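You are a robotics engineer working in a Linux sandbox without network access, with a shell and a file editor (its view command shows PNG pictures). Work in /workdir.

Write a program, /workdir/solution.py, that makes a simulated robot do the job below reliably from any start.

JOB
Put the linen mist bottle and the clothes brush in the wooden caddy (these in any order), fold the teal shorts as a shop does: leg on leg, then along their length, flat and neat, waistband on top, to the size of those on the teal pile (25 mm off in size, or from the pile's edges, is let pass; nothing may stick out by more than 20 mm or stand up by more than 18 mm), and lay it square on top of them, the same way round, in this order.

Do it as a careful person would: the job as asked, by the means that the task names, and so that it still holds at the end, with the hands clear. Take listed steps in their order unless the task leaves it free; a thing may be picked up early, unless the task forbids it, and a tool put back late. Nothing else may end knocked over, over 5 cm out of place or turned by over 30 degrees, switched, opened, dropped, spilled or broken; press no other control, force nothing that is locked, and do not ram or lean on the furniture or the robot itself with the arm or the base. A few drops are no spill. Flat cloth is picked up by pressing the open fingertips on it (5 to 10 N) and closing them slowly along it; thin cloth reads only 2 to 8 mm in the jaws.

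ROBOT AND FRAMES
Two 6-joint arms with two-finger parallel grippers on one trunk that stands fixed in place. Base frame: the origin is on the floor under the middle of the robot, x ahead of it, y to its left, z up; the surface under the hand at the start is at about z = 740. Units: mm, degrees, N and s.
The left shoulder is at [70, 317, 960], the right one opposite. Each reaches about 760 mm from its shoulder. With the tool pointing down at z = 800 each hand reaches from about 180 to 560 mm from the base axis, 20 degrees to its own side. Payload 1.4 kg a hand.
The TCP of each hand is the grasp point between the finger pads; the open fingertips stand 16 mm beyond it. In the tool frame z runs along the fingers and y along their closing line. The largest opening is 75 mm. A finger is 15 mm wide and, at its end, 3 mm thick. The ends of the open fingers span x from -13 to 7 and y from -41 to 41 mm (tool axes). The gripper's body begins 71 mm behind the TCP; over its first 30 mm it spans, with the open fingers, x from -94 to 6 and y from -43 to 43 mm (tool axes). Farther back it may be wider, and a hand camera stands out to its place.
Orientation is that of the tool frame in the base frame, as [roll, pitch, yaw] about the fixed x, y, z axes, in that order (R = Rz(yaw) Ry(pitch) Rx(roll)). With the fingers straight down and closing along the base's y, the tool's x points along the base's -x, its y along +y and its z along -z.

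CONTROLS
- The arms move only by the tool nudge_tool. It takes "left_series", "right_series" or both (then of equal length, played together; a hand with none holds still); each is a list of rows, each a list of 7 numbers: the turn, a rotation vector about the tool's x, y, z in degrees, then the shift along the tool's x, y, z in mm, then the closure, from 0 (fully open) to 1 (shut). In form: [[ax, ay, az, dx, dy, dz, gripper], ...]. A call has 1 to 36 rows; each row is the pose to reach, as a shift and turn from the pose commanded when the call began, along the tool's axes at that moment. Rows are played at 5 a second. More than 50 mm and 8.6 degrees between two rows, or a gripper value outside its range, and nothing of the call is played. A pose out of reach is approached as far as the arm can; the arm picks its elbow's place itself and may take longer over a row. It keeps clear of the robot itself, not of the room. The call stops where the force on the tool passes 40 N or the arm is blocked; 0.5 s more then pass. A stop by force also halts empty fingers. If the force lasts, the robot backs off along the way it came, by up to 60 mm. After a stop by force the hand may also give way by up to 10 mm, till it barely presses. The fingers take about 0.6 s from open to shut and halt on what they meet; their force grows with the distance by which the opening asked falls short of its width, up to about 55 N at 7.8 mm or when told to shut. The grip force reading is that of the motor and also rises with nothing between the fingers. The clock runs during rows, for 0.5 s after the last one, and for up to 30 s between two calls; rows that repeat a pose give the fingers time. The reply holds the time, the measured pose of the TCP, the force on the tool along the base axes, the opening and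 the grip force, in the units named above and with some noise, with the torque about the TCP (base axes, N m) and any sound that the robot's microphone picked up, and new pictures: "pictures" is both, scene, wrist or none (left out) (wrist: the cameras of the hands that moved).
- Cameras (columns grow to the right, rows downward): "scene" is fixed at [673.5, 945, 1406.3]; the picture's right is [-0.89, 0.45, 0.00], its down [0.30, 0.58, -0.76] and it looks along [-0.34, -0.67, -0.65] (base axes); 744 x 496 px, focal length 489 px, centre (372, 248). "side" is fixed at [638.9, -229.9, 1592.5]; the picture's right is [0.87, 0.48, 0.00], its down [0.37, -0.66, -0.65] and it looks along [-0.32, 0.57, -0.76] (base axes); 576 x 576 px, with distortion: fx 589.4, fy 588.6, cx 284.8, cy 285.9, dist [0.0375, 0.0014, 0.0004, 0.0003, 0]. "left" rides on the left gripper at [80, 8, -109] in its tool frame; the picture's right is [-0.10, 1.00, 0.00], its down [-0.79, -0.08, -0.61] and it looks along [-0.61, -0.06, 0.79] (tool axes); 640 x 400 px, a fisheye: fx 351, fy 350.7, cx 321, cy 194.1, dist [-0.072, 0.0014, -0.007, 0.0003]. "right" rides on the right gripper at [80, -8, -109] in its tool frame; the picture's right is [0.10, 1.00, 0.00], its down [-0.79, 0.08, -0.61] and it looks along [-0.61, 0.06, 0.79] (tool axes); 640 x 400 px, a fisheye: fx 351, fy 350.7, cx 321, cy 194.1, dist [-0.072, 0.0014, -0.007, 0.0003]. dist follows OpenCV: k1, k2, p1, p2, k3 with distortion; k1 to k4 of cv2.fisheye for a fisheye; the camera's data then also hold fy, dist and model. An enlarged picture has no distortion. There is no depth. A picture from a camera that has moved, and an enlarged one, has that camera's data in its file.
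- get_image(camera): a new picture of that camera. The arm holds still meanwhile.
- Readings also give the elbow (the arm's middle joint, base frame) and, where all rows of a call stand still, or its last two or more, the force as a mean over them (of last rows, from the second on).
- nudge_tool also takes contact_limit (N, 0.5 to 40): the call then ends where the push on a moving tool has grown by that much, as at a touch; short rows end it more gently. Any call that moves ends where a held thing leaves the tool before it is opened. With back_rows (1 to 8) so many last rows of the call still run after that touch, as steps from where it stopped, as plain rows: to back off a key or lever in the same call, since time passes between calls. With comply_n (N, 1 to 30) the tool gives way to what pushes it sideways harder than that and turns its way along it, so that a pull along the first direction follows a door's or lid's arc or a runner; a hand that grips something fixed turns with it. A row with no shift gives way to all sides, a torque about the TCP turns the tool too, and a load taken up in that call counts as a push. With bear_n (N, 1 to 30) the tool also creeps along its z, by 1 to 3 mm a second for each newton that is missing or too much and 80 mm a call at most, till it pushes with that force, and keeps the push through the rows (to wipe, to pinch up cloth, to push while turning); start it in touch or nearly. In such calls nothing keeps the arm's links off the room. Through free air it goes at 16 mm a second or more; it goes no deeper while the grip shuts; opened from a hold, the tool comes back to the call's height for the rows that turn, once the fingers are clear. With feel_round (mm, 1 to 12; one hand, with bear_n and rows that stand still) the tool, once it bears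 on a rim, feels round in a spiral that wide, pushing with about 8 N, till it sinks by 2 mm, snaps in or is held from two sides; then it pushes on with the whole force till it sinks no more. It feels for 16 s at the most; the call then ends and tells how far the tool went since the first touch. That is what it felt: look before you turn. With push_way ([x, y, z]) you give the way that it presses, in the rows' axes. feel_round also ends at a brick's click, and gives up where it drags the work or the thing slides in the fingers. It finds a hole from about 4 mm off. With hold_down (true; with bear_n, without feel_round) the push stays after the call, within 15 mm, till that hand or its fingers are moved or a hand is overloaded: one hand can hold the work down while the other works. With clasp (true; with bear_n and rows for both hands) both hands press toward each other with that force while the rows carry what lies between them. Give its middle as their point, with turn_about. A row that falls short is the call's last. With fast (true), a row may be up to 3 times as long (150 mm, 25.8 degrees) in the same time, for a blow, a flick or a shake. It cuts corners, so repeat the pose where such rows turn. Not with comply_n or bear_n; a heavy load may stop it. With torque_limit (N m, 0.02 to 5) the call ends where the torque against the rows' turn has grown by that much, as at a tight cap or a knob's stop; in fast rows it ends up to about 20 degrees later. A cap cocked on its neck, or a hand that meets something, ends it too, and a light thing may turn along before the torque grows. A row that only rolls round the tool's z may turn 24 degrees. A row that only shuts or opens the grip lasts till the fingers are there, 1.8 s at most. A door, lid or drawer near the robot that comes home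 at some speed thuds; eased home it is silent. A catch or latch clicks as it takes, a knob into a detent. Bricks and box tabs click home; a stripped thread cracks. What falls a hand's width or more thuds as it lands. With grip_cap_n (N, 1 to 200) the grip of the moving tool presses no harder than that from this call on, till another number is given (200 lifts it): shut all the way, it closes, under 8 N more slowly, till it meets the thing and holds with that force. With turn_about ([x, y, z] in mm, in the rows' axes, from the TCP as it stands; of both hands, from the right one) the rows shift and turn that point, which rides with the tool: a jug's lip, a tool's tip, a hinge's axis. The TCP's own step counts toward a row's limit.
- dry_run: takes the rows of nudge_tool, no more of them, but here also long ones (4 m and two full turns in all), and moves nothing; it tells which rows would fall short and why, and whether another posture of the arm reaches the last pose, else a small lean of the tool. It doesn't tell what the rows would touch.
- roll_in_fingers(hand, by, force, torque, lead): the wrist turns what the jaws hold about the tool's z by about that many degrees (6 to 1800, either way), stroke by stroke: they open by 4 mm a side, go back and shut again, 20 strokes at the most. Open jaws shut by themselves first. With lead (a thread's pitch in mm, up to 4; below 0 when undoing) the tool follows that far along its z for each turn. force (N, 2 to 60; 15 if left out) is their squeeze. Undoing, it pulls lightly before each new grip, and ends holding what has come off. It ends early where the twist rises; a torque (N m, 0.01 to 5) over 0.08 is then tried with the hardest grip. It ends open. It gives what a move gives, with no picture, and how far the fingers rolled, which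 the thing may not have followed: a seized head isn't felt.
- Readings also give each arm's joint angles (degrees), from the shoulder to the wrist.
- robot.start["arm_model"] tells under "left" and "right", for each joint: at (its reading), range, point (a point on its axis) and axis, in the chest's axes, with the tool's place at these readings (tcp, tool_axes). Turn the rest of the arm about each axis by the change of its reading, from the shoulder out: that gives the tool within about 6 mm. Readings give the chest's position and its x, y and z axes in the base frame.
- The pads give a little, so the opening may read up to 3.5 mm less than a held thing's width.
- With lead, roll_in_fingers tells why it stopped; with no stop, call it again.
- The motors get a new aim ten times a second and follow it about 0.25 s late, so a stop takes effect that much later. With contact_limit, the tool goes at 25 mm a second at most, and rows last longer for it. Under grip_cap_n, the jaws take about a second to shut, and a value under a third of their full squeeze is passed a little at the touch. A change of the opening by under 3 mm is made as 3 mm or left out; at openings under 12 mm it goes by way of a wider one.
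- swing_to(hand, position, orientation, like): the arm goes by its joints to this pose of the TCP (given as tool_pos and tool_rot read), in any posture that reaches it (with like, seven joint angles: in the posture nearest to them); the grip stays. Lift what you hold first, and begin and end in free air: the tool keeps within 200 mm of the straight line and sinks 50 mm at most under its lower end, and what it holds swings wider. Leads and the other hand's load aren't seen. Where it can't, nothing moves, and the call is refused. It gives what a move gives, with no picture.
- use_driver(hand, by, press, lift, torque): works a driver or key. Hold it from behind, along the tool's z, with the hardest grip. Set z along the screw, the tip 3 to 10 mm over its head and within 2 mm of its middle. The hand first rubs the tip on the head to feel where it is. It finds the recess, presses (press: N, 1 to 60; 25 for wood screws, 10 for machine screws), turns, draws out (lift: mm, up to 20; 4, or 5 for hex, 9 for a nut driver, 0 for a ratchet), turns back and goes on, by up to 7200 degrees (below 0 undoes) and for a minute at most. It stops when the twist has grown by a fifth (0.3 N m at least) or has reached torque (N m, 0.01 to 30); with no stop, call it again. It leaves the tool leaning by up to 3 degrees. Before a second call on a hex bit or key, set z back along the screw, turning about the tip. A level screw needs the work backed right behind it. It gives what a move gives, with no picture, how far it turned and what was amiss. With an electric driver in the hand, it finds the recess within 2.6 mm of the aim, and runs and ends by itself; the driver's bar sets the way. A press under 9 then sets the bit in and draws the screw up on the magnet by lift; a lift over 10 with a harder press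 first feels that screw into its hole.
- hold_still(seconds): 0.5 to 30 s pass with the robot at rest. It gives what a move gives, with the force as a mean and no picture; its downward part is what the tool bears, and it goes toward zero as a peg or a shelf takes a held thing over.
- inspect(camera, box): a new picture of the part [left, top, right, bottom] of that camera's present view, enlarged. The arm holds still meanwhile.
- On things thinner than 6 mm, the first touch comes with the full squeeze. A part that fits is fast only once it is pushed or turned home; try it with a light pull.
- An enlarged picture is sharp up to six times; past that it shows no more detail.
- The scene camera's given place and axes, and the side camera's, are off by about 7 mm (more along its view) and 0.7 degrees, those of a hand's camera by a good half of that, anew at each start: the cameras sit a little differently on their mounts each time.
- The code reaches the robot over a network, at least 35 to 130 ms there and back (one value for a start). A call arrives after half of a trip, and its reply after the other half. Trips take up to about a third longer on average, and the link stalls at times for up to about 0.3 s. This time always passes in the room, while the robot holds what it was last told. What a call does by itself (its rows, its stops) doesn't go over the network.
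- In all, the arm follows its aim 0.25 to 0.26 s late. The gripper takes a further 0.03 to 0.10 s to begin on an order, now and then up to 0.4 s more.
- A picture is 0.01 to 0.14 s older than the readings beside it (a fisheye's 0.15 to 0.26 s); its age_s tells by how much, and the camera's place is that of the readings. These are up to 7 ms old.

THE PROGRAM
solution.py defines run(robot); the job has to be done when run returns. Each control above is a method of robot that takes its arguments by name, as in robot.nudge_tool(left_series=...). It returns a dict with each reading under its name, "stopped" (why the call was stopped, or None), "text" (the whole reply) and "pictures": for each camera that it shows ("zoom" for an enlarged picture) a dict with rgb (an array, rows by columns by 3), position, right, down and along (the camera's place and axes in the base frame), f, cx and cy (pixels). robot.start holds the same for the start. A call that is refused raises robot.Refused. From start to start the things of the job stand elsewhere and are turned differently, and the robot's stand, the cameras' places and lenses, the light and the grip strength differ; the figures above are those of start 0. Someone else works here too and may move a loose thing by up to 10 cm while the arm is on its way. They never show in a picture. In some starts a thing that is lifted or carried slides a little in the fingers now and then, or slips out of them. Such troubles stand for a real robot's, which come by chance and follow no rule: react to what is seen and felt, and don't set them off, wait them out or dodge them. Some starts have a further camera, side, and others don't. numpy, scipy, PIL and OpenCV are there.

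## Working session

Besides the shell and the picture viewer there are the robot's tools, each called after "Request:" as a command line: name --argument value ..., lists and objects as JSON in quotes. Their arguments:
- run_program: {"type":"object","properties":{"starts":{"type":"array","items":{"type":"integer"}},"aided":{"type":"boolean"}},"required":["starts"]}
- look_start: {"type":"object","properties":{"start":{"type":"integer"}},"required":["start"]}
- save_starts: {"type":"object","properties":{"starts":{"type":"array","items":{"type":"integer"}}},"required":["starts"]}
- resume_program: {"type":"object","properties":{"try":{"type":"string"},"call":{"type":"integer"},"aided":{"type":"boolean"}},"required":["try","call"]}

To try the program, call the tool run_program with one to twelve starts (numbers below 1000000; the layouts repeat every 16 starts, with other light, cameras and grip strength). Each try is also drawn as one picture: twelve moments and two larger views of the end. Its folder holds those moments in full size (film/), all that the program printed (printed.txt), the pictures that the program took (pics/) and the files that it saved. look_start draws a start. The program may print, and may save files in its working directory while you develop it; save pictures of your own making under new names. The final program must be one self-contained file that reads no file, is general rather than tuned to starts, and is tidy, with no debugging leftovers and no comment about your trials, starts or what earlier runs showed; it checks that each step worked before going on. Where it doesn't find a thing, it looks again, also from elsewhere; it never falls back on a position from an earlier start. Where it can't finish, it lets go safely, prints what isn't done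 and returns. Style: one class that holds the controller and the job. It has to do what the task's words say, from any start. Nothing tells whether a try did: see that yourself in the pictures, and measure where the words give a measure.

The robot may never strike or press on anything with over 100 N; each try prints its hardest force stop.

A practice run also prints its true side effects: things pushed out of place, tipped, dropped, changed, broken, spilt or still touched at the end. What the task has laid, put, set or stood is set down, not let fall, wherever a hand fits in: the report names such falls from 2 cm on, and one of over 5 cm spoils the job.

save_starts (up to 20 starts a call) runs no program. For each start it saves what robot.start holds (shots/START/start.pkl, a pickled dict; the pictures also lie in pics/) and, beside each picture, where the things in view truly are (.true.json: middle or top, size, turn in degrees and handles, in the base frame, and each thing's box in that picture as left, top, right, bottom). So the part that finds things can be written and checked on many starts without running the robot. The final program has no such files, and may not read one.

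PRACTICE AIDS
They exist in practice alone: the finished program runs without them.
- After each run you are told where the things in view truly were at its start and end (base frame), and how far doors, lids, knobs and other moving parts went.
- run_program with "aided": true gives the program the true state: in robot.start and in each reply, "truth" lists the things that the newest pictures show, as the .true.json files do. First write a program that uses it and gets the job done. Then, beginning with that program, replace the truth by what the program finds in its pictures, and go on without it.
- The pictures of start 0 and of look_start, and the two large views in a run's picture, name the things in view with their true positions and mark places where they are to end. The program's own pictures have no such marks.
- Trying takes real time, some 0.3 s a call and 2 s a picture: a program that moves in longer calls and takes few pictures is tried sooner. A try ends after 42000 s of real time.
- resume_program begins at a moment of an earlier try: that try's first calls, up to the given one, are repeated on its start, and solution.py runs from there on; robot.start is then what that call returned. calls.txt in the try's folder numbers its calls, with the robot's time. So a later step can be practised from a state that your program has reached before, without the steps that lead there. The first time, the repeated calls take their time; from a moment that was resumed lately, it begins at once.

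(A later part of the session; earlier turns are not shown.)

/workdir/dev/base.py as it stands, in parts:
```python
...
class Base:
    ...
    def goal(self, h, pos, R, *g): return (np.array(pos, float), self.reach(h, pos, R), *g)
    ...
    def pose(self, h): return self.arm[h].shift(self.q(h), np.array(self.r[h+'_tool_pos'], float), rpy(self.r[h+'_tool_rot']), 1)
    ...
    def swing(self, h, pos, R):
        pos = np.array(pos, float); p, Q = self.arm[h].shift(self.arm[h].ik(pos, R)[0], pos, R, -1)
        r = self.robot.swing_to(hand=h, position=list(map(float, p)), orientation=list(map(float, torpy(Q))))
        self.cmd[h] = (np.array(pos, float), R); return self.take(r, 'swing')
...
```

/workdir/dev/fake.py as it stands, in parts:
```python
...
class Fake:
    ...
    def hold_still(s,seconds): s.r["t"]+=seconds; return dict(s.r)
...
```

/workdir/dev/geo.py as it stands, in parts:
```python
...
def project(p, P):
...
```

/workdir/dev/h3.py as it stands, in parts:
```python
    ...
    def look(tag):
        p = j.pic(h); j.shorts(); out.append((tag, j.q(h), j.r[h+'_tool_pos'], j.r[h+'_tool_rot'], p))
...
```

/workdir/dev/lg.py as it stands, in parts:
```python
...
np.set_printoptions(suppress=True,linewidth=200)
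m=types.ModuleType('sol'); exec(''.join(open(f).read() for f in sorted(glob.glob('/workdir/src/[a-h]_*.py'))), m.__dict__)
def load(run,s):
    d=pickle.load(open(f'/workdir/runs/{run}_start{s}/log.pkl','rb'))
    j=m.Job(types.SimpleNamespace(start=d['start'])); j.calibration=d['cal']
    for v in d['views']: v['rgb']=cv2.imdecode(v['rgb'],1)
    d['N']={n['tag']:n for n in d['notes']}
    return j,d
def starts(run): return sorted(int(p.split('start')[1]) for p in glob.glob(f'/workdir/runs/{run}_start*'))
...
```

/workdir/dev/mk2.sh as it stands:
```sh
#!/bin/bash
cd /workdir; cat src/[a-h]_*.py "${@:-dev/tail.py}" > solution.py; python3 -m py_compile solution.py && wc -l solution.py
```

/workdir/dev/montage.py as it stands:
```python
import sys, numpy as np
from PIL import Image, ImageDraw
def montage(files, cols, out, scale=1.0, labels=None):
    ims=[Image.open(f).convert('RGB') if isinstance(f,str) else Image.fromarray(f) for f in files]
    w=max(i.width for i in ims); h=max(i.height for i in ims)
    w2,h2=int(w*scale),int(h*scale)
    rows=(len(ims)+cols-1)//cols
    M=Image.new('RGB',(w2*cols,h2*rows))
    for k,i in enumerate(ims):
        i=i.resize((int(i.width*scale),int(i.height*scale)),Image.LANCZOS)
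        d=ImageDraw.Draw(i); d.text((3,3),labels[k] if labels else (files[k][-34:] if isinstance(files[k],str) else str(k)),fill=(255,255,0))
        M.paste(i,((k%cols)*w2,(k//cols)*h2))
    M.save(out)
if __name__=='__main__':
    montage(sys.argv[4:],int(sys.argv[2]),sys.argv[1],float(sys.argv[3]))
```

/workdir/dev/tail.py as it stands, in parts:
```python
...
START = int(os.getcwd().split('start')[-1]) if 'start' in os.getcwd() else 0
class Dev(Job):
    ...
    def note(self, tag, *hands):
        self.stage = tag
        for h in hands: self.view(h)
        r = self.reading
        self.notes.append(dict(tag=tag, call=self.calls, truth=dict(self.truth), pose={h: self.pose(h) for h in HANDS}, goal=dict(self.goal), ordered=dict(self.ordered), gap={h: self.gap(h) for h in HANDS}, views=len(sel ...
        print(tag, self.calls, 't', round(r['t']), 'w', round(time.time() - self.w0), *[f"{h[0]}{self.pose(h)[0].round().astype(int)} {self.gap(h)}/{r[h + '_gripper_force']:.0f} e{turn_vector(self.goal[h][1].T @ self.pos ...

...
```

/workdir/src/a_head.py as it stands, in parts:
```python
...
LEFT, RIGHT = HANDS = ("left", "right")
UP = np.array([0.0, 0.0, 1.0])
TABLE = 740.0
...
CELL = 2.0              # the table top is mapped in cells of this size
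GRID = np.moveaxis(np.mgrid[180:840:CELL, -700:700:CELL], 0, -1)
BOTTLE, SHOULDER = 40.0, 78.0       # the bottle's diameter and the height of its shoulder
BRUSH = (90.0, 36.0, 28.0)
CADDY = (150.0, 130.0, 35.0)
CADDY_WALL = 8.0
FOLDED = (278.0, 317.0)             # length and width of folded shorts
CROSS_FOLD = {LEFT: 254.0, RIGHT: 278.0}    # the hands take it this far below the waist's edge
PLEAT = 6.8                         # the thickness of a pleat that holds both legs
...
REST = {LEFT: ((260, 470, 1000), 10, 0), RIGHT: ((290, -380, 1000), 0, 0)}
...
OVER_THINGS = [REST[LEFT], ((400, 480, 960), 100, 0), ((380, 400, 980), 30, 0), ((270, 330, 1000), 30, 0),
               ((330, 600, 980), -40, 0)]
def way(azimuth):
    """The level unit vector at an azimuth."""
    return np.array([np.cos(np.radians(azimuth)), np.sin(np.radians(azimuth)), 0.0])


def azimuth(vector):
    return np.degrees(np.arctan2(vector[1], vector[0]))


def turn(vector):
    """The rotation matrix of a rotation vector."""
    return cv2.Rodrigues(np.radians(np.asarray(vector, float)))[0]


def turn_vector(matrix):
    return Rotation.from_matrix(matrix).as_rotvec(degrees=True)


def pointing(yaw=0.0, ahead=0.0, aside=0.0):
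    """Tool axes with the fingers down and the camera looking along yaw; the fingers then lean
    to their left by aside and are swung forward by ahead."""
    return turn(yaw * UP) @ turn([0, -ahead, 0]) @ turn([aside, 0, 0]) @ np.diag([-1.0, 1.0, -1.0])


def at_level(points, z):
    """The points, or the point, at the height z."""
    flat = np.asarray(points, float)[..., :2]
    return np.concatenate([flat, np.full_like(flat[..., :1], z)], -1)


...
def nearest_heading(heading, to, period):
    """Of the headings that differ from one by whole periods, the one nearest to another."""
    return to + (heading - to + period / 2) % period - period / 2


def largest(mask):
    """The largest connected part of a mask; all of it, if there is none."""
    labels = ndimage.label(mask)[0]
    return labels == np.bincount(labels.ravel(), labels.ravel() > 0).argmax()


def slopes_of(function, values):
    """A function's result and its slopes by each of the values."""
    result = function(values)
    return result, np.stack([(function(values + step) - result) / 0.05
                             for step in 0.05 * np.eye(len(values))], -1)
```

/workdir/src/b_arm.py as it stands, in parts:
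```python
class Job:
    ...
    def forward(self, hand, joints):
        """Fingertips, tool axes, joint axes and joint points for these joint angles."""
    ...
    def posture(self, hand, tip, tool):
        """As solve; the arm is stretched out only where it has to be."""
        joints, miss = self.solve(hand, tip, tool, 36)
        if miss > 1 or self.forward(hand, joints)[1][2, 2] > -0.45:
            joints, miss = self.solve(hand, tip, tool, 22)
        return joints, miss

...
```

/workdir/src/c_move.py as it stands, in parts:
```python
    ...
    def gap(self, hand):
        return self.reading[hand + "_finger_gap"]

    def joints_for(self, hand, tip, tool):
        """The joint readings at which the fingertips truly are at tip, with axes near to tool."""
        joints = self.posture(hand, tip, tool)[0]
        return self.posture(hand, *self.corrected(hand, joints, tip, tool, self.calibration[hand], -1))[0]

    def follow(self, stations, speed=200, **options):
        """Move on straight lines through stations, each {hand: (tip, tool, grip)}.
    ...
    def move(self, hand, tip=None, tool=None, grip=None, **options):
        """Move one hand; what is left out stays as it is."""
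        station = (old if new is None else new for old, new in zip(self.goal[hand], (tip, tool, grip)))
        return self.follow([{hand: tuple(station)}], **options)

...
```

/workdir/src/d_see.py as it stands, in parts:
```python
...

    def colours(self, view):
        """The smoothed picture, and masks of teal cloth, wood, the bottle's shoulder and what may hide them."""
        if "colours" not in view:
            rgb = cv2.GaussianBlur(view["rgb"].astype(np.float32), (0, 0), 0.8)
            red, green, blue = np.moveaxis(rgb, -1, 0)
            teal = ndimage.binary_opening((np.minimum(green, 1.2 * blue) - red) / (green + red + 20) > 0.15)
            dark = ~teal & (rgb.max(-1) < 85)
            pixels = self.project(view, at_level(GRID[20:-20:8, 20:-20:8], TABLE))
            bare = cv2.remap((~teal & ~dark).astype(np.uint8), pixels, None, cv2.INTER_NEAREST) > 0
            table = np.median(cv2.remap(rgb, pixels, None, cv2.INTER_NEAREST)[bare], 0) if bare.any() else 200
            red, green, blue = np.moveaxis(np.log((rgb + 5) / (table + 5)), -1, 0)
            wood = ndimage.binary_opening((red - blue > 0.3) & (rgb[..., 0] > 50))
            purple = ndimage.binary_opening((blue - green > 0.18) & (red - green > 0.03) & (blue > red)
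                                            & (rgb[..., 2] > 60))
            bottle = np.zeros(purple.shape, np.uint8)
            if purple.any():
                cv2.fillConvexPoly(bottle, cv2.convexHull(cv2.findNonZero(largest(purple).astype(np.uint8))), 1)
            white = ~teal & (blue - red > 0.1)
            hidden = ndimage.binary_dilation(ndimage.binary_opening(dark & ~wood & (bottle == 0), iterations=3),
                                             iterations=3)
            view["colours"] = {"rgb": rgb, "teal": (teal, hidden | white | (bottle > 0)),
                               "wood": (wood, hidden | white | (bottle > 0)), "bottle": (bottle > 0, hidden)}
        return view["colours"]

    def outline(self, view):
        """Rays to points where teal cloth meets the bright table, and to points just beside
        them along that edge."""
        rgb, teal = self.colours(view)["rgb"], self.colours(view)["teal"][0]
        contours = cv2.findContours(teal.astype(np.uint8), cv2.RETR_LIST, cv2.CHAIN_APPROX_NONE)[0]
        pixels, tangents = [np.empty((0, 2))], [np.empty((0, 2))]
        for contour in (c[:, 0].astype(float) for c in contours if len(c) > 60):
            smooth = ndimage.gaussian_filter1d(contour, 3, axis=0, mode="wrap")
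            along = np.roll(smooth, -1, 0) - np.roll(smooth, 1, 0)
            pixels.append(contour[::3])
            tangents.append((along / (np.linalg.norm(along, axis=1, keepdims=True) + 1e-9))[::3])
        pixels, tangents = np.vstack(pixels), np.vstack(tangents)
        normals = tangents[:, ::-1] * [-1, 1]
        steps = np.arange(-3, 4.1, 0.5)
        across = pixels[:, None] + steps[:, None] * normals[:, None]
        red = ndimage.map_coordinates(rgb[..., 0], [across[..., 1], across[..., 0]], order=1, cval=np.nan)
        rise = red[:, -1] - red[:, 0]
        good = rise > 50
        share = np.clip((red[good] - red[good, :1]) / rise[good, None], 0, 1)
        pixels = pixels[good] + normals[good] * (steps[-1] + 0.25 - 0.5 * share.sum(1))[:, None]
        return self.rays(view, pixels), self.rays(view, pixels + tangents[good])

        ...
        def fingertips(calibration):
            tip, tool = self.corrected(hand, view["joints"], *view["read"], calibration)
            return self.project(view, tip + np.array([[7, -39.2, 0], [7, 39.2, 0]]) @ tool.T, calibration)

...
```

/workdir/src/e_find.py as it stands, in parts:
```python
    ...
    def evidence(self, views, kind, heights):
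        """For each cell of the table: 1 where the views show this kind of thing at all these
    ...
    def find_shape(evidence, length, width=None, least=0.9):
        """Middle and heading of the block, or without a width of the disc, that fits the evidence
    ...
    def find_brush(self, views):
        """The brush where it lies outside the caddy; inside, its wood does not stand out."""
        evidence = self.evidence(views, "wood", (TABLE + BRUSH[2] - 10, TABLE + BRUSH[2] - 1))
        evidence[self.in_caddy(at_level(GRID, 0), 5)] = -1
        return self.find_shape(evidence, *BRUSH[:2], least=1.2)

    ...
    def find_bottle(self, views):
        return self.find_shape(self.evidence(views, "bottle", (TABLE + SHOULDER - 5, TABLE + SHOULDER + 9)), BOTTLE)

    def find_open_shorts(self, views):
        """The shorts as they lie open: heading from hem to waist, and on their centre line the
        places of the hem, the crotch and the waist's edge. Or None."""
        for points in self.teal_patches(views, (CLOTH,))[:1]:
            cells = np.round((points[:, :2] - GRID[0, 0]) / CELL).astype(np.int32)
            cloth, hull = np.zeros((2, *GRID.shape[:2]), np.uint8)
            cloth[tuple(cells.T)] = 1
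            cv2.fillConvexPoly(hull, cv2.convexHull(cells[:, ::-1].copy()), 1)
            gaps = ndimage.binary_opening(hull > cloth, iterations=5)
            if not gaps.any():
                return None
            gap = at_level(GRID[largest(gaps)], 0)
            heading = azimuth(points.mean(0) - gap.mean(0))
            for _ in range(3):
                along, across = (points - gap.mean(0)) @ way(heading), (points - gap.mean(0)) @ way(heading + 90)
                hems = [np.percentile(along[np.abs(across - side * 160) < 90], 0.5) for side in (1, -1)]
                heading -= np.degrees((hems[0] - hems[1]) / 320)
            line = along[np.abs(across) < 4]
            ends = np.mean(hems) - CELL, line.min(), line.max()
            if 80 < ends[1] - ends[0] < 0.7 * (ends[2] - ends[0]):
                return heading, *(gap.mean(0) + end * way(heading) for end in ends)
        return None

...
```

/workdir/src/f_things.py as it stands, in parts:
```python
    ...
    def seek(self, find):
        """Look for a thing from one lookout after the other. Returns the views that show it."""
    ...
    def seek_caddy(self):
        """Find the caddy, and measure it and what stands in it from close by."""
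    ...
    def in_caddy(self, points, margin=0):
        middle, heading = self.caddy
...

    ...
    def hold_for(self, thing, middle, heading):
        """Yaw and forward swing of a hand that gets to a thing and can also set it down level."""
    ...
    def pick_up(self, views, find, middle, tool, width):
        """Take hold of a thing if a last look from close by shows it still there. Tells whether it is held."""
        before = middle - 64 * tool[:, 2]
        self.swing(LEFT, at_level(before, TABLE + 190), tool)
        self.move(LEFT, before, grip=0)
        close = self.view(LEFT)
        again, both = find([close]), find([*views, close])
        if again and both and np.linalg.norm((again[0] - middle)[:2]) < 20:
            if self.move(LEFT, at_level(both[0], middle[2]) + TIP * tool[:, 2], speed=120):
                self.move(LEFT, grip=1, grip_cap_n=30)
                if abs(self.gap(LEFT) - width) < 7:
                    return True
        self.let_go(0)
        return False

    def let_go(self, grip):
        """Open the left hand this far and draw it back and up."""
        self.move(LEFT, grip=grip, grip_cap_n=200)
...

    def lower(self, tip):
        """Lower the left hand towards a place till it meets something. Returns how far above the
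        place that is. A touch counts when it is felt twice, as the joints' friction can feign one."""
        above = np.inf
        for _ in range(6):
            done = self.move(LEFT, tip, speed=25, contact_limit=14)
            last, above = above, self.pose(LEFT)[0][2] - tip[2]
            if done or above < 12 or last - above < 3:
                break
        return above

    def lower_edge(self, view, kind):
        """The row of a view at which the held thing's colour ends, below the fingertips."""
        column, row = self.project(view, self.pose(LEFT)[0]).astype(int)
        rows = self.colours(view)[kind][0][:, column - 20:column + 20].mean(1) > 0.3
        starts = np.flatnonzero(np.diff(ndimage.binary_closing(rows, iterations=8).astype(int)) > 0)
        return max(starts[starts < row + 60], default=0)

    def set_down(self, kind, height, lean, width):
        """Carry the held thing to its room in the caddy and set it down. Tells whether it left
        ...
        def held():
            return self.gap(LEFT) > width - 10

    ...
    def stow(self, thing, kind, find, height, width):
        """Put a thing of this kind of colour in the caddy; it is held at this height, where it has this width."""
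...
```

View /workdir/dev/m2.png

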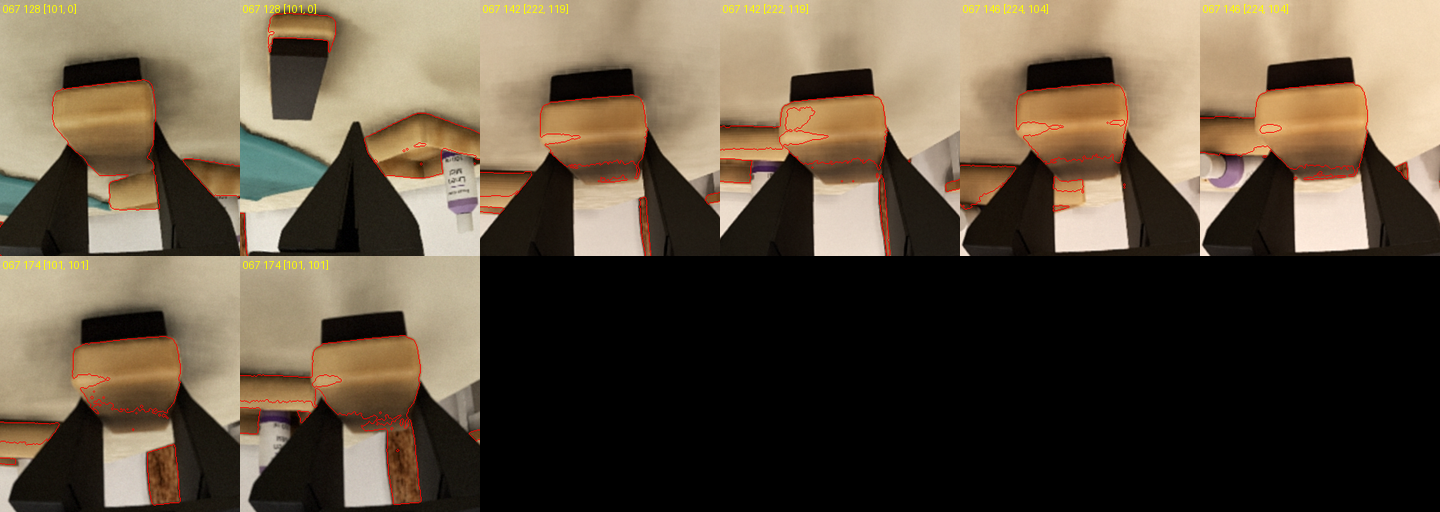

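```bash
cd /workdir/dev; cat > t37.py <<'E'
from lg import *
from scipy import ndimage
def slide(self,before,after):
    column, row = self.project(after, self.pose(m.LEFT)[0]).astype(int)
    old, new = (ndimage.gaussian_filter1d(view["rgb"][:row + 40, column - 20:column + 20].mean(1, dtype=np.float32), 3, 0, 1)
                for view in (before, after))
    sc=cv2.matchTemplate(new, old[80:], cv2.TM_CCORR_NORMED).ravel()
    return row,80 - sc.argmax(), round(float(sc.max()),2), round(float(sc[-1]),2)
for run in ('063','067'):
  for s in starts(run):
    j,d=load(run,s); T=dict(d['trail']); out=[]
    for a in [n for n in d['notes'] if n['tag']=='picked']:
        V=[v for v in d['views'] if a['call']<v['call']<a['call']+10 and v['hand']=='left'][:2]
        if len(V)<2 or a['gap']['left']>50: continue
        kind='bottle' if a['pose']['left'][0][2]>780 else 'wood'
        j.reading=T[V[1]['call']-1]; out.append((kind,*map(float,slide(j,*V))))
    print(run,s,out)
E
python3 t37.py
```

```text
063 99 [('bottle', 162.0, 0.0, 0.99, 0.99), ('wood', 162.0, 0.0, 0.97, 0.97)]
063 112 [('bottle', 168.0, 22.0, 0.2, 0.17), ('wood', 168.0, 37.0, 0.75, -0.52)]
063 115 [('bottle', 164.0, 42.0, 0.47, -0.07), ('wood', 165.0, 36.0, 0.77, -0.27)]
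063 120 [('bottle', 171.0, 28.0, 0.72, 0.09), ('wood', 171.0, 23.0, 0.82, -0.09)]
067 128 [('bottle', 166.0, 0.0, 1.0, 1.0), ('wood', 166.0, 0.0, 0.37, 0.37)]
067 129 [('bottle', 161.0, 0.0, 1.0, 1.0), ('wood', 161.0, 1.0, 0.97, 0.97)]
067 131 [('bottle', 170.0, 0.0, 0.99, 0.99), ('wood', 169.0, 0.0, 0.95, 0.95)]
067 142 [('bottle', 169.0, 0.0, 0.61, 0.61), ('bottle', 170.0, 0.0, 1.0, 1.0), ('wood', 169.0, 0.0, 0.94, 0.94)]
067 146 [('bottle', 164.0, 0.0, 1.0, 1.0), ('wood', 165.0, 0.0, 0.96, 0.96)]
067 151 [('bottle', 173.0, 0.0, 0.99, 0.99), ('wood', 172.0, 0.0, 0.9, 0.9)]
067 153 [('bottle', 171.0, 0.0, 1.0, 1.0), ('wood', 171.0, 0.0, 0.96, 0.96)]
067 163 [('bottle', 163.0, 0.0, 0.99, 0.99), ('wood', 163.0, 0.0, 0.97, 0.97)]
067 174 [('bottle', 159.0, 0.0, 1.0, 1.0), ('wood', 159.0, 1.0, 0.98, 0.97)]
067 5003 [('bottle', 155.0, 0.0, 1.0, 1.0), ('wood', 156.0, 1.0, 0.98, 0.97)]
067 8009 [('bottle', 177.0, 0.0, 1.0, 1.0), ('wood', 177.0, 0.0, 0.93, 0.93)]
067 12012 [('bottle', 177.0, 0.0, 1.0, 1.0), ('wood', 176.0, 0.0, 0.96, 0.96)]
```

```bash
cd /workdir; cp -r src src_067; cat > dev/sub.py <<'E'
import glob
def sub(a,b):
    n=0
    for f in glob.glob('/workdir/src/[a-h]_*.py'):
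        s=open(f).read()
        if a in s: n+=s.count(a); open(f,'w').write(s.replace(a,b))
    assert n==1,(n,a)
E
cd dev; python3 - <<'E'
from sub import sub
sub('''    def lower_edge(self, view, kind):
        """The row of a view at which the held thing's colour ends, below the fingertips."""
        column, row = self.project(view, self.pose(LEFT)[0]).astype(int)
        rows = self.colours(view)[kind][0][:, column - 20:column + 20].mean(1) > 0.3
        starts = np.flatnonzero(np.diff(ndimage.binary_closing(rows, iterations=8).astype(int)) > 0)
        return max(starts[starts < row + 60], default=0)

    def set_down(self, kind, height, lean, width):''','''    def has_slid(self, gripped):
        """Tells whether the strip of picture between the fingers has changed since an earlier view."""
        now = self.view(LEFT)
        column, row = self.project(now, self.pose(LEFT)[0]).astype(int)
        strips = (view["rgb"][:row + 40, column - 20:column + 20].mean(1, np.float32) for view in (gripped, now))
        old, new = (ndimage.gaussian_filter1d(strip, 3, axis=0, order=1) for strip in strips)
        return cv2.matchTemplate(new[-130:], old[-120:], cv2.TM_CCORR_NORMED).max() < 0.7

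    def set_down(self, height, lean, width):''')
sub("self.lower_edge(self.view(LEFT), kind), CADDY[2] + 14, 0, 0","self.view(LEFT), CADDY[2] + 14, 0, 0")
sub('''            # A thing that has slid down in the fingers is carried higher; a millimetre is two or three rows.
            sunk = np.clip((gripped - self.lower_edge(self.view(LEFT), kind)) / 2, 0, 35)
''','''            sunk = 28 if self.has_slid(gripped) else 0      # a thing that hangs lower is carried higher
''')
sub("self.lower(tip + 0.6 * sunk * UP) < 20:","self.lower(tip) < 20 + 0.6 * sunk:")
sub('''    def stow(self, thing, kind, find, height, width):
        """Put a thing of this kind of colour in the caddy; it is held at this height, where it has this width."""''','''    def stow(self, thing, find, height, width):
        """Put a thing in the caddy; it is held at this height, where it has this width."""''')
sub("self.set_down(kind, height, lean, width))","self.set_down(height, lean, width))")
sub('self.stow("bottle", "bottle", ','self.stow("bottle", ')
sub('self.stow("brush", "wood", ','self.stow("brush", ')
sub('''            view["colours"] = {"rgb": rgb, "teal": (teal, hidden | white | (bottle > 0)),
                               "wood": (wood, hidden | white | (bottle > 0)), "bottle": (bottle > 0, hidden)}
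''','''            # Unlike the fingers, black bristles do not reach the picture's border.
            black = ndimage.binary_opening(~teal & ~wood & (np.maximum(red, blue) < -0.7), iterations=2)
            bristles = ndimage.binary_dilation(black & ndimage.binary_fill_holes(~black))
            fingers = hidden & ~ndimage.binary_dilation(bristles, iterations=4)
            view["colours"] = {"rgb": rgb, "teal": (teal, hidden | white | (bottle > 0)),
                               "brush": (ndimage.binary_closing(wood | bristles, iterations=2), fingers | white | (bottle > 0)),
                               "wood": (wood, hidden | white | (bottle > 0)), "bottle": (bottle > 0, hidden)}
''')
E
cat > t38.py <<'E'
from lg import *
from multiprocessing import Pool
def fb(j,V,kind,H):
    e=j.evidence(V,kind,H); e[j.in_caddy(m.at_level(m.GRID,0),5)]=-1
    r=j.find_shape(e,*m.BRUSH[:2],least=0.3)
    if not r: return None,0
    cells=m.GRID-r[0][:2]; b=np.maximum(np.abs(cells@m.way(r[1])[:2])-45,np.abs(cells@m.way(r[1]+90)[:2])-18); i=np.clip(-b/6,0,1); g=np.clip(1-np.abs(b-6)/6,0,1)
    return r,((i/i.sum()-g/g.sum())*e).sum()
def one(a):
    cv2.setNumThreads(1); run,s=a; j,d=load(run,s); out=''
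    P=[n for n in d['notes'] if n['tag']=='picked' and n['pose']['left'][0][2]<780]
    if not P: return ''
    n=P[0]; t=n['truth']; c=t['wooden caddy'][0]; j.caddy=(m.at_level(c.get('centre',c.get('top')),0),c['yaw']+90); b=t['clothes brush'][0]
    V=[v for v in d['views'][:n['views']] if v['hand']=='left'][-2:]; sets=[(V[:1],b),(V[1:],b)]
    last=[n for n in d['notes'] if n['tag']=='set'][-1]; A=[v for v in d['views'][last['views']:] if v['hand']=='left'][2:7]
    sets+=[([v],dict(centre=[369,524,0],yaw=-54) if s==128 else None) for v in A]
    for VV,b in sets:
        for kind,H in (('wood',(758,767)),('brush',(744,766))):
            r,sc=fb(j,VV,kind,H)
            out+=f" {sc:.1f}"+(f"({(r[0]-b['centre'])@m.way(b['yaw']):.0f},{(r[0]-b['centre'])@m.way(b['yaw']+90):.0f},{m.nearest_heading(r[1]-b['yaw'],0,180):.0f})" if b and sc>1 else '')
        out+=' |'
    return f'{s}'+out
with Pool(6) as p: print('\n'.join(p.map(one,[(r,s) for r in sys.argv[1:] for s in starts(r)])))
E
nproc; time python3 t38.py 067 061
```

```text
2
128 1.9(2,-3,-2) 1.9(2,0,-2) | 1.9(-5,1,-2) 2.0(-2,-0,-2) | 1.0 1.9(1,-2,0) | 1.0(5,-3,-3) 1.9(2,-0,-3) | 1.0 2.0(2,-0,0) | 0.8 0.8 | 1.1(-5,-0,0) 2.0(-1,-1,0) |
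129 1.9(-0,-3,-2) 1.9(-1,-1,-2) | 1.8(-6,-5,-2) 2.0(-4,-4,-2) | 0.6 0.6 | 0.7 0.7 | 0.7 0.8 | 0.8 0.8 | 0.6 0.6 |
131 1.9(-0,-1,-1) 1.8(2,1,-1) | 1.8(-4,1,-1) 1.9(0,1,-1) | 0.6 0.6 | 0.6 0.6 | 0.6 0.6 | 1.0 0.8 | 0.6 0.6 |
142 1.8(-4,-0,-2) 1.8(0,0,-2) | 1.9(-12,-2,-2) 2.0(-7,-1,1) | 0.7 0.7 | 0.7 0.8 | 0.6 0.6 | 0.8 0.8 | 0.6 0.6 |
146 2.0(2,-1,-1) 2.0(6,-0,-1) | 1.8(-3,-1,-1) 1.9(-3,-1,-1) | 0.6 0.6 | 0.7 0.8 | 0.6 0.6 | 0.6 0.6 | 0.6 0.6 |
151 1.8(0,0,-2) 1.8(-0,3,-5) | 1.8(1,-1,-2) 1.9(4,-1,-2) | 0.6 0.6 | 0.8 0.8 | 0.7 0.6 | 0.7 0.7 | 0.6 0.6 |
153 1.9(3,2,-3) 1.8(4,4,0) | 1.8(-1,1,-3) 2.0(3,-0,0) | 0.8 0.8 | 0.6 0.6 | 0.7 0.7 | 0.7 0.7 | 0.7 0.7 |
163 1.9(-0,-1,-1) 1.9(2,-1,-1) | 1.9(-2,-1,-1) 2.0(-0,-1,-1) | 0.6 0.6 | 0.8 0.8 | 0.6 0.6 | 1.0 0.8 | 0.6 0.6 |
174 1.8(-4,-0,1) 1.7(0,0,-2) | 1.9(-7,-1,-2) 2.0(-7,-1,-2) | 0.8 0.8 | 0.7 0.7 | 0.7 0.7 | 0.6 0.6 | 0.6 0.6 |
5003 1.3(-5,-0,-3) 1.2(-1,0,-3) | 1.9(-7,0,0) 2.0(-3,1,0) | 0.8 0.7 | 0.6 0.7 | 0.6 0.6 | 0.6 0.7 | 0.7 0.7 |
8009 2.0(1,1,0) 1.9(2,4,0) | 1.9(-4,2,0) 2.0(0,3,0) | 0.8 0.8 | 0.8 0.9 | 0.6 0.6 | 0.8 0.8 | 0.8 0.8 |
12012 2.0(-1,-6,0) 1.9(2,-2,0) | 1.7(-12,-4,0) 1.8(-3,-5,0) | 0.6 0.6 | 0.7 0.7 | 0.7 0.7 | 0.8 0.8 | 0.6 0.6 |
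96 1.8(3,-4,-2) 1.9(3,-2,-2) | 1.9(-4,-1,-2) 2.0(1,-1,-2) | 0.8 0.6 | 0.8 0.6 | 0.6 0.6 | 0.9 0.7 | 0.8 0.8 |
97 2.0(-2,-4,-2) 2.0(-1,-1,-2) | 1.9(-6,-3,-2) 2.0(-2,-4,-2) | 0.6 0.6 | 0.6 0.7 | 0.8 0.8 | 0.7 0.6 | 0.6 0.6 |
98 2.0(1,2,-1) 2.0(5,2,-1) | 1.8(-4,-0,-1) 1.9(-3,-1,-1) | 0.8 0.7 | 0.6 0.6 | 0.6 0.6 | 0.7 0.7 | 0.6 0.6 |

100 1.7(-3,-5,-5) 1.7(1,-5,-5) | 1.9(-6,-2,-2) 2.0(-2,-2,-2) | 0.7 0.8 | 0.7 0.8 | 0.7 0.7 | 0.8 0.8 | 0.6 0.6 |
101 1.8(1,1,-2) 1.8(1,1,-2) | 1.9(-5,-0,-2) 2.0(1,-1,-2) | 0.7 0.6 | 0.6 0.6 | 0.6 0.7 | 0.8 0.6 | 0.8 0.8 |
102 1.8(3,-3,-1) 1.8(4,-0,-1) | 1.9(-9,-2,-1) 1.9(-4,-2,-1) | 0.6 0.6 | 0.7 0.6 | 0.6 0.6 | 0.7 0.6 | 0.6 0.6 |
103 1.7(-1,1,-2) 1.8(-0,3,-5) | 1.9(-1,-1,-2) 2.0(1,-1,-2) | 0.7 0.7 | 0.7 0.7 | 0.8 0.8 | 0.8 0.8 | 0.6 0.6 |
107 1.5(-5,-0,-3) 1.5(-1,0,-3) | 1.9(-7,0,0) 2.0(-3,1,0) | 0.6 0.6 | 0.6 0.6 | 0.6 0.6 | 0.6 0.6 | 0.8 0.7 |
109 2.0(-1,-3,0) 1.9(3,-1,0) | 1.8(-1,-3,0) 1.9(-0,-4,0) | 0.7 0.8 | 0.7 0.8 | 0.6 0.6 | 0.7 0.8 | 0.7 0.8 |
110 1.7(-3,-3,-2) 1.7(1,-3,-2) | 1.9(-10,-4,-2) 2.0(-8,-3,-2) | 0.7 0.7 | 0.6 0.6 | 0.6 0.6 | 0.6 0.6 | 0.6 0.6 |
111 1.9(-3,-3,0) 1.9(1,-1,0) | 1.7(-9,1,0) 1.7(-3,1,0) | 0.7 0.7 | 0.7 0.8 | 0.6 0.6 | 0.7 0.7 | 0.6 0.6 |
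real	1m19.494s
user	2m33.627s
sys	0m4.076s
```

```bash
cd /workdir/dev; python3 - <<'E'
from sub import sub
import re,glob
f=[f for f in glob.glob('/workdir/src/*.py') if 'def colours' in open(f).read()][0]; s=open(f).read()
a=s.index('    def colours'); b=s.index('    def outline')
s=s[:a]+'''    def colours(self, view):
        """The smoothed picture, and for each kind of thing a mask of it and one of what may hide it."""
        if "colours" not in view:
            rgb = cv2.GaussianBlur(view["rgb"].astype(np.float32), (0, 0), 0.8)
            red, green, blue = np.moveaxis(rgb, -1, 0)
            teal = ndimage.binary_opening((np.minimum(green, 1.2 * blue) - red) / (green + red + 20) > 0.15)
            dark = ~teal & (rgb.max(-1) < 85)
            pixels = self.project(view, at_level(GRID[20:-20:8, 20:-20:8], TABLE))
            bare = cv2.remap((~teal & ~dark).astype(np.uint8), pixels, None, cv2.INTER_NEAREST) > 0
            table = np.median(cv2.remap(rgb, pixels, None, cv2.INTER_NEAREST)[bare], 0) if bare.any() else 200
            red, green, blue = np.moveaxis(np.log((rgb + 5) / (table + 5)), -1, 0)
            wood = ndimage.binary_opening((red - blue > 0.3) & (rgb[..., 0] > 50))
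            purple = ndimage.binary_opening((blue - green > 0.18) & (red - green > 0.03) & (blue > red)
                                            & (rgb[..., 2] > 60))
            shoulder = hull(purple & largest(purple))
            pale = ~teal & (blue - red > 0.1) | shoulder
            bottle = ndimage.binary_propagation(shoulder, mask=ndimage.binary_closing(pale & ~dark, iterations=3))
            # Unlike the black fingers, the bristles do not reach the picture's border.
            black = ndimage.binary_opening(~teal & ~wood & (np.maximum(red, blue) < -0.7), iterations=2)
            bristles = ndimage.binary_dilation(black & ndimage.binary_fill_holes(~black))
            brush = ndimage.binary_closing(wood | bristles, iterations=2)
            hidden = ndimage.binary_dilation(ndimage.binary_opening(dark & ~wood & ~shoulder, iterations=3),
                                             iterations=3)
            view["colours"] = {"rgb": rgb, "teal": (teal, hidden | pale), "wood": (wood, hidden | pale),
                               "brush": (brush, hidden & ~ndimage.binary_dilation(bristles, iterations=4) | pale),
                               "shoulder": (shoulder, hidden), "bottle": (bottle, hidden)}
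        return view["colours"]

'''+s[b:]
open(f,'w').write(s)
sub('''def slopes_of(''','''def hull(mask):
    """The convex hull of a mask."""
    filled = mask.astype(np.uint8)
    if mask.any():
        cv2.fillConvexPoly(filled, cv2.convexHull(cv2.findNonZero(filled)), 1)
    return filled > 0


def slopes_of(''')
sub('''            cells = np.round((points[:, :2] - GRID[0, 0]) / CELL).astype(np.int32)
            cloth, hull = np.zeros((2, *GRID.shape[:2]), np.uint8)
            cloth[tuple(cells.T)] = 1
            cv2.fillConvexPoly(hull, cv2.convexHull(cells[:, ::-1].copy()), 1)
            gaps = ndimage.binary_opening(hull > cloth, iterations=5)
''','''            cloth = np.zeros(GRID.shape[:2], bool)
            cloth[tuple(np.round((points[:, :2] - GRID[0, 0]) / CELL).astype(int).T)] = True
            gaps = ndimage.binary_opening(hull(cloth) & ~cloth, iterations=5)
''')
sub('''        """The brush where it lies outside the caddy; inside, its wood does not stand out."""
        evidence = self.evidence(views, "wood", (TABLE + BRUSH[2] - 10, TABLE + BRUSH[2] - 1))''','''        """The brush, whichever side is up, where it lies outside the caddy; inside, it does not stand out."""
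        evidence = self.evidence(views, "brush", (TABLE + 4, TABLE + BRUSH[2] - 2))''')
sub('''        return self.find_shape(self.evidence(views, "bottle", (TABLE + SHOULDER - 5, TABLE + SHOULDER + 9)), BOTTLE)
''','''        return self.find_shape(self.evidence(views, "shoulder", (TABLE + SHOULDER - 5, TABLE + SHOULDER + 9)), BOTTLE)

    def find_fallen_bottle(self, views):
        """The bottle on its side: a place just below its shoulder and its heading from foot to cap. Or None."""
        evidence = self.evidence(views, "bottle", (TABLE + BOTTLE / 2,))
        body = self.find_shape(evidence, SHOULDER + 10, BOTTLE, least=1.2)
        if not body:
            return None
        points = at_level(GRID[largest(evidence > 0)], 0)
        heading = nearest_heading(body[1], azimuth(points.mean(0) - body[0]), 180)
        return body[0] + 20 * way(heading), heading
''')
sub("if abs(self.gap(LEFT) - width) < 7:","if -SLIMMER < self.gap(LEFT) - width < 7:")
sub("return self.gap(LEFT) > width - 10","return self.gap(LEFT) > width - SLIMMER")
sub('''CADDY_WALL = 8.0
''','''CADDY_WALL = 8.0
SLIMMER = 14.0                      # a held thing may read this much less than its width
''')
sub('''    def stow(self''','''    def right_bottle(self):
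        """If the bottle has fallen over, stand it in the caddy, or first turn its cap away from the
        arm. Tells whether it had."""
        views = [self.look(LEFT, *lookout) for lookout in OVER_THINGS]
        found = self.find_fallen_bottle(views)
        if not found:
            return False
        middle, bearing = at_level(found[0], TABLE + BOTTLE / 2 + 4), self.bearing(found[0])
        heading = nearest_heading(found[1], bearing, 360)
        away = abs(heading - bearing) < 88
        tool = pointing(heading, -26) if away else pointing(heading + 180)
        if self.pick_up(views, self.find_fallen_bottle, middle, tool, BOTTLE):
            if away:
                self.set_down(TABLE + 62, 58, BOTTLE)
            else:
                tip, turned = self.goal[LEFT][0], pointing(bearing - np.copysign(103, heading - bearing))
                self.follow([{LEFT: (tip + height * UP, axes, 1)}
                             for height, axes in ((45, tool), (45, turned), (2, turned))], speed=100)
                self.let_go(0)
        return True

    def stow(self''')
sub('''        for _ in range(6):
            self.seek_caddy()
            if thing == "bottle" and self.bottle is not None:
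                return
            views = self.seek(find)
            found = find(views)
            if not found:
                if put and thing == "brush":
                    return
                break
            middle = at_level(found[0], height)
            yaw, lean = self.hold_for(thing, middle, found[1])
            put = (self.pick_up(views, find, middle, pointing(yaw, lean), width)
                   and self.set_down(height, lean, width))
''','''        for attempt in range(7):
            self.seek_caddy()
            if thing == "bottle" and self.bottle is not None:
                return
            if thing == "bottle" and attempt and self.right_bottle():
                continue
            views = self.seek(find)
            found = find(views)
            if found:
                middle = at_level(found[0], height)
                yaw, lean = self.hold_for(thing, middle, found[1])
                put = (self.pick_up(views, find, middle, pointing(yaw, lean), width)
                       and self.set_down(height, lean, width))
            elif put and thing == "brush":
                return
''')
E
python3 - <<'E'
from lg import *
j=m.Job(types.SimpleNamespace(start=pickle.load(open('/workdir/shots/4/start.pkl','rb'))))
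def err(p,t): 
    a=j.forward('left',j.posture('left',p,t)[0]); return round(np.linalg.norm(m.turn_vector(t.T@a[1])))
for p in ([230,450],[300,450],[400,450],[480,480],[380,560]):
    p=np.array([*p,750.]); b=j.bearing(p)
    print(p,[err(p,m.pointing(b+y,-26)) for y in (-100,-88,-70,-45,0,45,70,88,100)],[err(p+[0,0,130],m.pointing(b+y,-26)) for y in (-88,0,88)],[err(p,m.pointing(b+y)) for y in (-110,-103,-92,92,103,110)])
for p in ([550,560,800],[630,530,800]): p=np.array(p,float); print(err(p,m.pointing(j.bearing(p),58)))
E
```

```text
[230. 450. 750.] [0, 0, 0, 0, 0, 0, 0, 0, 0] [0, 0, 0] [0, 0, 0, 0, 0, 0]
[300. 450. 750.] [0, 0, 0, 0, 0, 0, 0, 0, 0] [0, 5, 0] [0, 0, 0, 0, 0, 0]
[400. 450. 750.] [0, 0, 0, 0, 4, 0, 0, 0, 0] [0, 16, 0] [0, 0, 0, 0, 0, 0]
[480. 480. 750.] [0, 0, 1, 12, 21, 12, 1, 0, 0] [0, 28, 0] [0, 0, 0, 0, 0, 0]
[380. 560. 750.] [0, 0, 0, 3, 11, 3, 0, 0, 0] [0, 22, 0] [0, 0, 0, 0, 0, 0]
0
0
```

```bash
cd /workdir/dev; python3 - <<'E'
from sub import sub
sub('''        """If the bottle has fallen over, stand it in the caddy, or first turn its cap away from the
        arm. Tells whether it had."""''','''        """If the bottle has fallen over, stand it in the caddy; where the hand cannot lean towards
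        its foot for that, first turn it crosswise to the arm. Tells whether it had fallen."""''')
sub('''        middle, bearing = at_level(found[0], TABLE + BOTTLE / 2 + 4), self.bearing(found[0])
        heading = nearest_heading(found[1], bearing, 360)
        away = abs(heading - bearing) < 88
        tool = pointing(heading, -26) if away else pointing(heading + 180)
        if self.pick_up(views, self.find_fallen_bottle, middle, tool, BOTTLE):
            if away:
                self.set_down(TABLE + 62, 58, BOTTLE)
            else:
                tip, turned = self.goal[LEFT][0], pointing(bearing - np.copysign(103, heading - bearing))
                self.follow([{LEFT: (tip + height * UP, axes, 1)}
                             for height, axes in ((45, tool), (45, turned), (2, turned))], speed=100)
                self.let_go(0)
        return True
''','''        middle, bearing = at_level(found[0], TABLE + BOTTLE / 2 + 4), self.bearing(found[0])
        leaning, yaw = pointing(found[1], -26), nearest_heading(found[1], bearing, 180)
        reached = self.forward(LEFT, self.joints_for(LEFT, middle, leaning))[1]
        if np.linalg.norm(turn_vector(leaning.T @ reached)) < 4:
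            if self.pick_up(views, self.find_fallen_bottle, middle, leaning, BOTTLE):
                self.set_down(TABLE + 62, 58, BOTTLE)
        elif self.pick_up(views, self.find_fallen_bottle, middle, pointing(yaw), BOTTLE):
            tip, crosswise = self.goal[LEFT][0], bearing + np.copysign(90, yaw - bearing)
            self.follow([{LEFT: (tip + height * UP, pointing(now), 1)}
                         for height, now in ((45, yaw), (45, crosswise), (2, crosswise))], speed=100)
            self.let_go(0)
        return True
''')
E
cat > x13.py <<'E'


def stop(self): self.note('stowed'); raise RuntimeError('done')


def stow(self, thing, *a):
    self.look(LEFT, *REST[LEFT])
    if thing == 'bottle' and START in PUSH:
        c = np.array(self.truth['linen mist bottle'][0]['centre']); d = way(PUSH[START]); tool = pointing(self.bearing(c) - 40, 8)
        self.move(LEFT, grip=1); self.swing(LEFT, at_level(c - 40 * d, TABLE + 180), tool)
        self.follow([{LEFT: (at_level(c + k * d, TABLE + z), tool, 1)} for k, z in ((-40, 98), (40, 98), (40, 180))], speed=70)
        self.move(LEFT, grip=0); self.reading = self.robot.hold_still(seconds=2); self.note('toppled')
    if thing == 'brush' and START in ROLL:
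        t = self.truth['clothes brush'][0]; c = at_level(np.array(t['centre']), TABLE + 10); y = t['yaw']; tool = pointing(y, 15)
        self.swing(LEFT, c + 180 * UP, tool); self.move(LEFT, c); self.move(LEFT, grip=1)
        self.move(LEFT, c + 50 * UP); self.move(LEFT, tool=turn(ROLL[START] * way(y)) @ tool); self.let_go(0); self.note('rolled')
    return Job.stow(self, thing, *a)


def find_fallen_bottle(self, views):
    r = Job.find_fallen_bottle(self, views); t = self.truth['linen mist bottle'][0]
    print('   fallen', len(views), r and (r[0].round(), r[1]), t['centre'], t.get('tilt')); return r


def has_slid(self, g):
    r = Job.has_slid(self, g); print('   slid', r); return r


PUSH = {176: 0, 177: 200, 178: 100, 181: 170, 185: -60, 187: 45}; ROLL = {176: 55, 178: -55, 187: 55}
Dev.stow = stow; Dev.fold_leg_on_leg = stop; Dev.find_fallen_bottle = find_fallen_bottle; Dev.has_slid = has_slid
E
cd ..; dev/mk2.sh dev/tail.py dev/x13.py; awk 'length>120' src/[a-h]_*.py
```

```text
1248 solution.py
```

Request:
run_program --starts '[176,177,178,181,185,187]' --aided true

```text
start 176: the program ran to its end; ended at 272 s after 245 calls; force stops 0; side effects: none; picture: runs/068_start176/film.png
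truly, at the start (base frame, mm): linen mist bottle middle [353.0, 447.0, 799.0], turned -89.0 degrees; wooden caddy top [592.0, 499.0, 746.0], turned -76.0 degrees; clothes brush middle [378.0, 565.0, 754.0], turned -31.0 degrees; teal shorts middle [458.0, 100.0, 743.0], its own corners (two of the hem, then the upper outer ends) [[220.0, 417.0, 746.0], [220.0, -217.0, 746.0], [700.0, -98.0, 747.0], [699.0, 295.0, 751.0]], the middle of its top edge [700.0, 100.0, 742.0], 100% lying open
truly, at the end (base frame, mm): linen mist bottle middle [620.0, 534.0, 805.0], turned -59.0 degrees; wooden caddy top [592.0, 499.0, 746.0], turned -76.0 degrees; clothes brush middle [586.0, 470.0, 764.0], turned 12.0 degrees; teal shorts middle [458.0, 100.0, 742.0], its own corners (two of the hem, then the upper outer ends) [[220.0, 417.0, 746.0], [220.0, -217.0, 745.0], [700.0, -99.0, 746.0], [699.0, 295.0, 750.0]], the middle of its top edge [700.0, 100.0, 742.0], 100% lying open; folded teal shorts middle [556.0, -411.0, 764.0], turned -100.0 degrees; folded teal shorts middle [550.0, -414.0, 748.0], turned -102.0 degrees; wooden caddy middle [592.0, 499.0, 757.0], turned -76.0 degrees

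start 177: the program ran to its end; ended at 240 s after 208 calls; force stops 0; side effects: none; picture: runs/068_start177/film.png
truly, at the start (base frame, mm): linen mist bottle middle [310.0, 467.0, 799.0], turned -114.0 degrees; wooden caddy top [531.0, 526.0, 746.0], turned -54.0 degrees; clothes brush middle [329.0, 539.0, 754.0], turned -16.0 degrees; teal shorts middle [458.0, 100.0, 743.0], its own corners (two of the hem, then the upper outer ends) [[220.0, 417.0, 746.0], [220.0, -217.0, 746.0], [700.0, -98.0, 747.0], [699.0, 295.0, 751.0]], the middle of its top edge [700.0, 100.0, 742.0], 100% lying open; wooden caddy middle [531.0, 526.0, 757.0], turned -54.0 degrees
truly, at the end (base frame, mm): linen mist bottle middle [543.0, 569.0, 805.0], turned 63.0 degrees; wooden caddy top [532.0, 525.0, 746.0], turned -54.0 degrees; clothes brush middle [537.0, 496.0, 760.0], turned 38.0 degrees; teal shorts middle [458.0, 100.0, 742.0], its own corners (two of the hem, then the upper outer ends) [[220.0, 418.0, 743.0], [220.0, -218.0, 744.0], [700.0, -99.0, 745.0], [699.0, 295.0, 749.0]], the middle of its top edge [700.0, 100.0, 742.0], 100% lying open; folded teal shorts middle [463.0, -418.0, 764.0], turned -80.0 degrees; folded teal shorts middle [460.0, -425.0, 748.0], turned -83.0 degrees; wooden caddy middle [532.0, 525.0, 757.0], turned -54.0 degrees

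start 178: the program ran to its end; ended at 183 s after 156 calls; force stops 0; side effects: none; picture: runs/068_start178/film.png
truly, at the start (base frame, mm): linen mist bottle middle [288.0, 453.0, 799.0], turned -79.0 degrees; wooden caddy top [581.0, 505.0, 746.0], turned -92.0 degrees; clothes brush middle [392.0, 534.0, 754.0], turned 22.0 degrees; teal shorts middle [458.0, 100.0, 743.0], its own corners (two of the hem, then the upper outer ends) [[220.0, 417.0, 746.0], [220.0, -217.0, 746.0], [700.0, -98.0, 747.0], [699.0, 295.0, 751.0]], the middle of its top edge [700.0, 100.0, 742.0], 100% lying open; wooden caddy middle [581.0, 505.0, 757.0], turned -92.0 degrees
truly, at the end (base frame, mm): linen mist bottle middle [616.0, 527.0, 805.0], turned -77.0 degrees; wooden caddy top [581.0, 505.0, 746.0], turned -92.0 degrees; clothes brush middle [579.0, 480.0, 760.0], turned -4.0 degrees; teal shorts middle [458.0, 100.0, 743.0], its own corners (two of the hem, then the upper outer ends) [[220.0, 417.0, 746.0], [220.0, -217.0, 746.0], [700.0, -98.0, 747.0], [699.0, 295.0, 751.0]], the middle of its top edge [700.0, 100.0, 742.0], 100% lying open; folded teal shorts middle [405.0, -412.0, 764.0], turned -84.0 degrees; folded teal shorts middle [399.0, -423.0, 748.0], turned -87.0 degrees; wooden caddy middle [581.0, 505.0, 757.0], turned -92.0 degrees

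start 181: the program ran to its end; ended at 234 s after 215 calls; force stops 0; side effects: none; picture: runs/068_start181/film.png
truly, at the start (base frame, mm): linen mist bottle middle [456.0, 432.0, 799.0], turned -91.0 degrees; wooden caddy top [592.0, 512.0, 746.0], turned -68.0 degrees; clothes brush middle [263.0, 469.0, 754.0], turned -16.0 degrees; teal shorts middle [458.0, 100.0, 743.0], its own corners (two of the hem, then the upper outer ends) [[220.0, 417.0, 746.0], [220.0, -217.0, 746.0], [700.0, -98.0, 747.0], [699.0, 295.0, 751.0]], the middle of its top edge [700.0, 100.0, 742.0], 100% lying open
truly, at the end (base frame, mm): linen mist bottle middle [620.0, 556.0, 805.0], turned 128.0 degrees; wooden caddy top [592.0, 511.0, 746.0], turned -67.0 degrees; clothes brush middle [591.0, 479.0, 760.0], turned 22.0 degrees; teal shorts middle [458.0, 100.0, 742.0], its own corners (two of the hem, then the upper outer ends) [[220.0, 418.0, 745.0], [220.0, -218.0, 745.0], [700.0, -99.0, 746.0], [699.0, 295.0, 750.0]], the middle of its top edge [700.0, 100.0, 742.0], 100% lying open; folded teal shorts middle [497.0, -414.0, 764.0], turned -99.0 degrees; folded teal shorts middle [492.0, -417.0, 748.0], turned -102.0 degrees; wooden caddy middle [592.0, 511.0, 757.0], turned -67.0 degrees

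start 185: the program ran to its end; ended at 284 s after 263 calls; force stops 0; side effects: none; picture: runs/068_start185/film.png
truly, at the start (base frame, mm): linen mist bottle middle [380.0, 464.0, 799.0], turned -88.0 degrees; wooden caddy top [541.0, 495.0, 746.0], turned -97.0 degrees; clothes brush middle [281.0, 529.0, 754.0], turned -15.0 degrees; teal shorts middle [458.0, 100.0, 743.0], its own corners (two of the hem, then the upper outer ends) [[220.0, 417.0, 746.0], [220.0, -217.0, 746.0], [700.0, -98.0, 747.0], [699.0, 295.0, 751.0]], the middle of its top edge [700.0, 100.0, 742.0], 100% lying open
truly, at the end (base frame, mm): linen mist bottle middle [446.0, 393.0, 761.0], turned -167.0 degrees; wooden caddy top [543.0, 496.0, 746.0], turned -97.0 degrees; clothes brush middle [281.0, 529.0, 754.0], turned -15.0 degrees; teal shorts middle [458.0, 100.0, 742.0], its own corners (two of the hem, then the upper outer ends) [[221.0, 418.0, 744.0], [220.0, -218.0, 744.0], [700.0, -99.0, 745.0], [699.0, 295.0, 749.0]], the middle of its top edge [700.0, 100.0, 742.0], 100% lying open; folded teal shorts middle [457.0, -409.0, 764.0], turned -78.0 degrees; folded teal shorts middle [455.0, -415.0, 748.0], turned -81.0 degrees; wooden caddy middle [543.0, 496.0, 757.0], turned -97.0 degrees

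start 187: the program ran to its end; ended at 286 s after 262 calls; force stops 0; side effects: none; picture: runs/068_start187/film.png
truly, at the start (base frame, mm): linen mist bottle middle [393.0, 449.0, 799.0], turned -67.0 degrees; wooden caddy top [559.0, 512.0, 746.0], turned -94.0 degrees; clothes brush middle [393.0, 604.0, 754.0], turned 18.0 degrees; teal shorts middle [458.0, 100.0, 743.0], its own corners (two of the hem, then the upper outer ends) [[220.0, 417.0, 746.0], [220.0, -217.0, 746.0], [700.0, -98.0, 747.0], [699.0, 295.0, 751.0]], the middle of its top edge [700.0, 100.0, 742.0], 100% lying open
truly, at the end (base frame, mm): linen mist bottle middle [420.0, 513.0, 760.0], turned 32.0 degrees; wooden caddy top [559.0, 512.0, 746.0], turned -94.0 degrees; clothes brush middle [393.0, 604.0, 754.0], turned 18.0 degrees; teal shorts middle [458.0, 100.0, 743.0], its own corners (two of the hem, then the upper outer ends) [[220.0, 417.0, 746.0], [220.0, -217.0, 746.0], [700.0, -98.0, 747.0], [699.0, 295.0, 751.0]], the middle of its top edge [700.0, 100.0, 742.0], 100% lying open; folded teal shorts middle [428.0, -436.0, 764.0], turned -91.0 degrees; folded teal shorts middle [420.0, -448.0, 748.0], turned -94.0 degrees; wooden caddy middle [559.0, 512.0, 757.0], turned -94.0 degrees
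```

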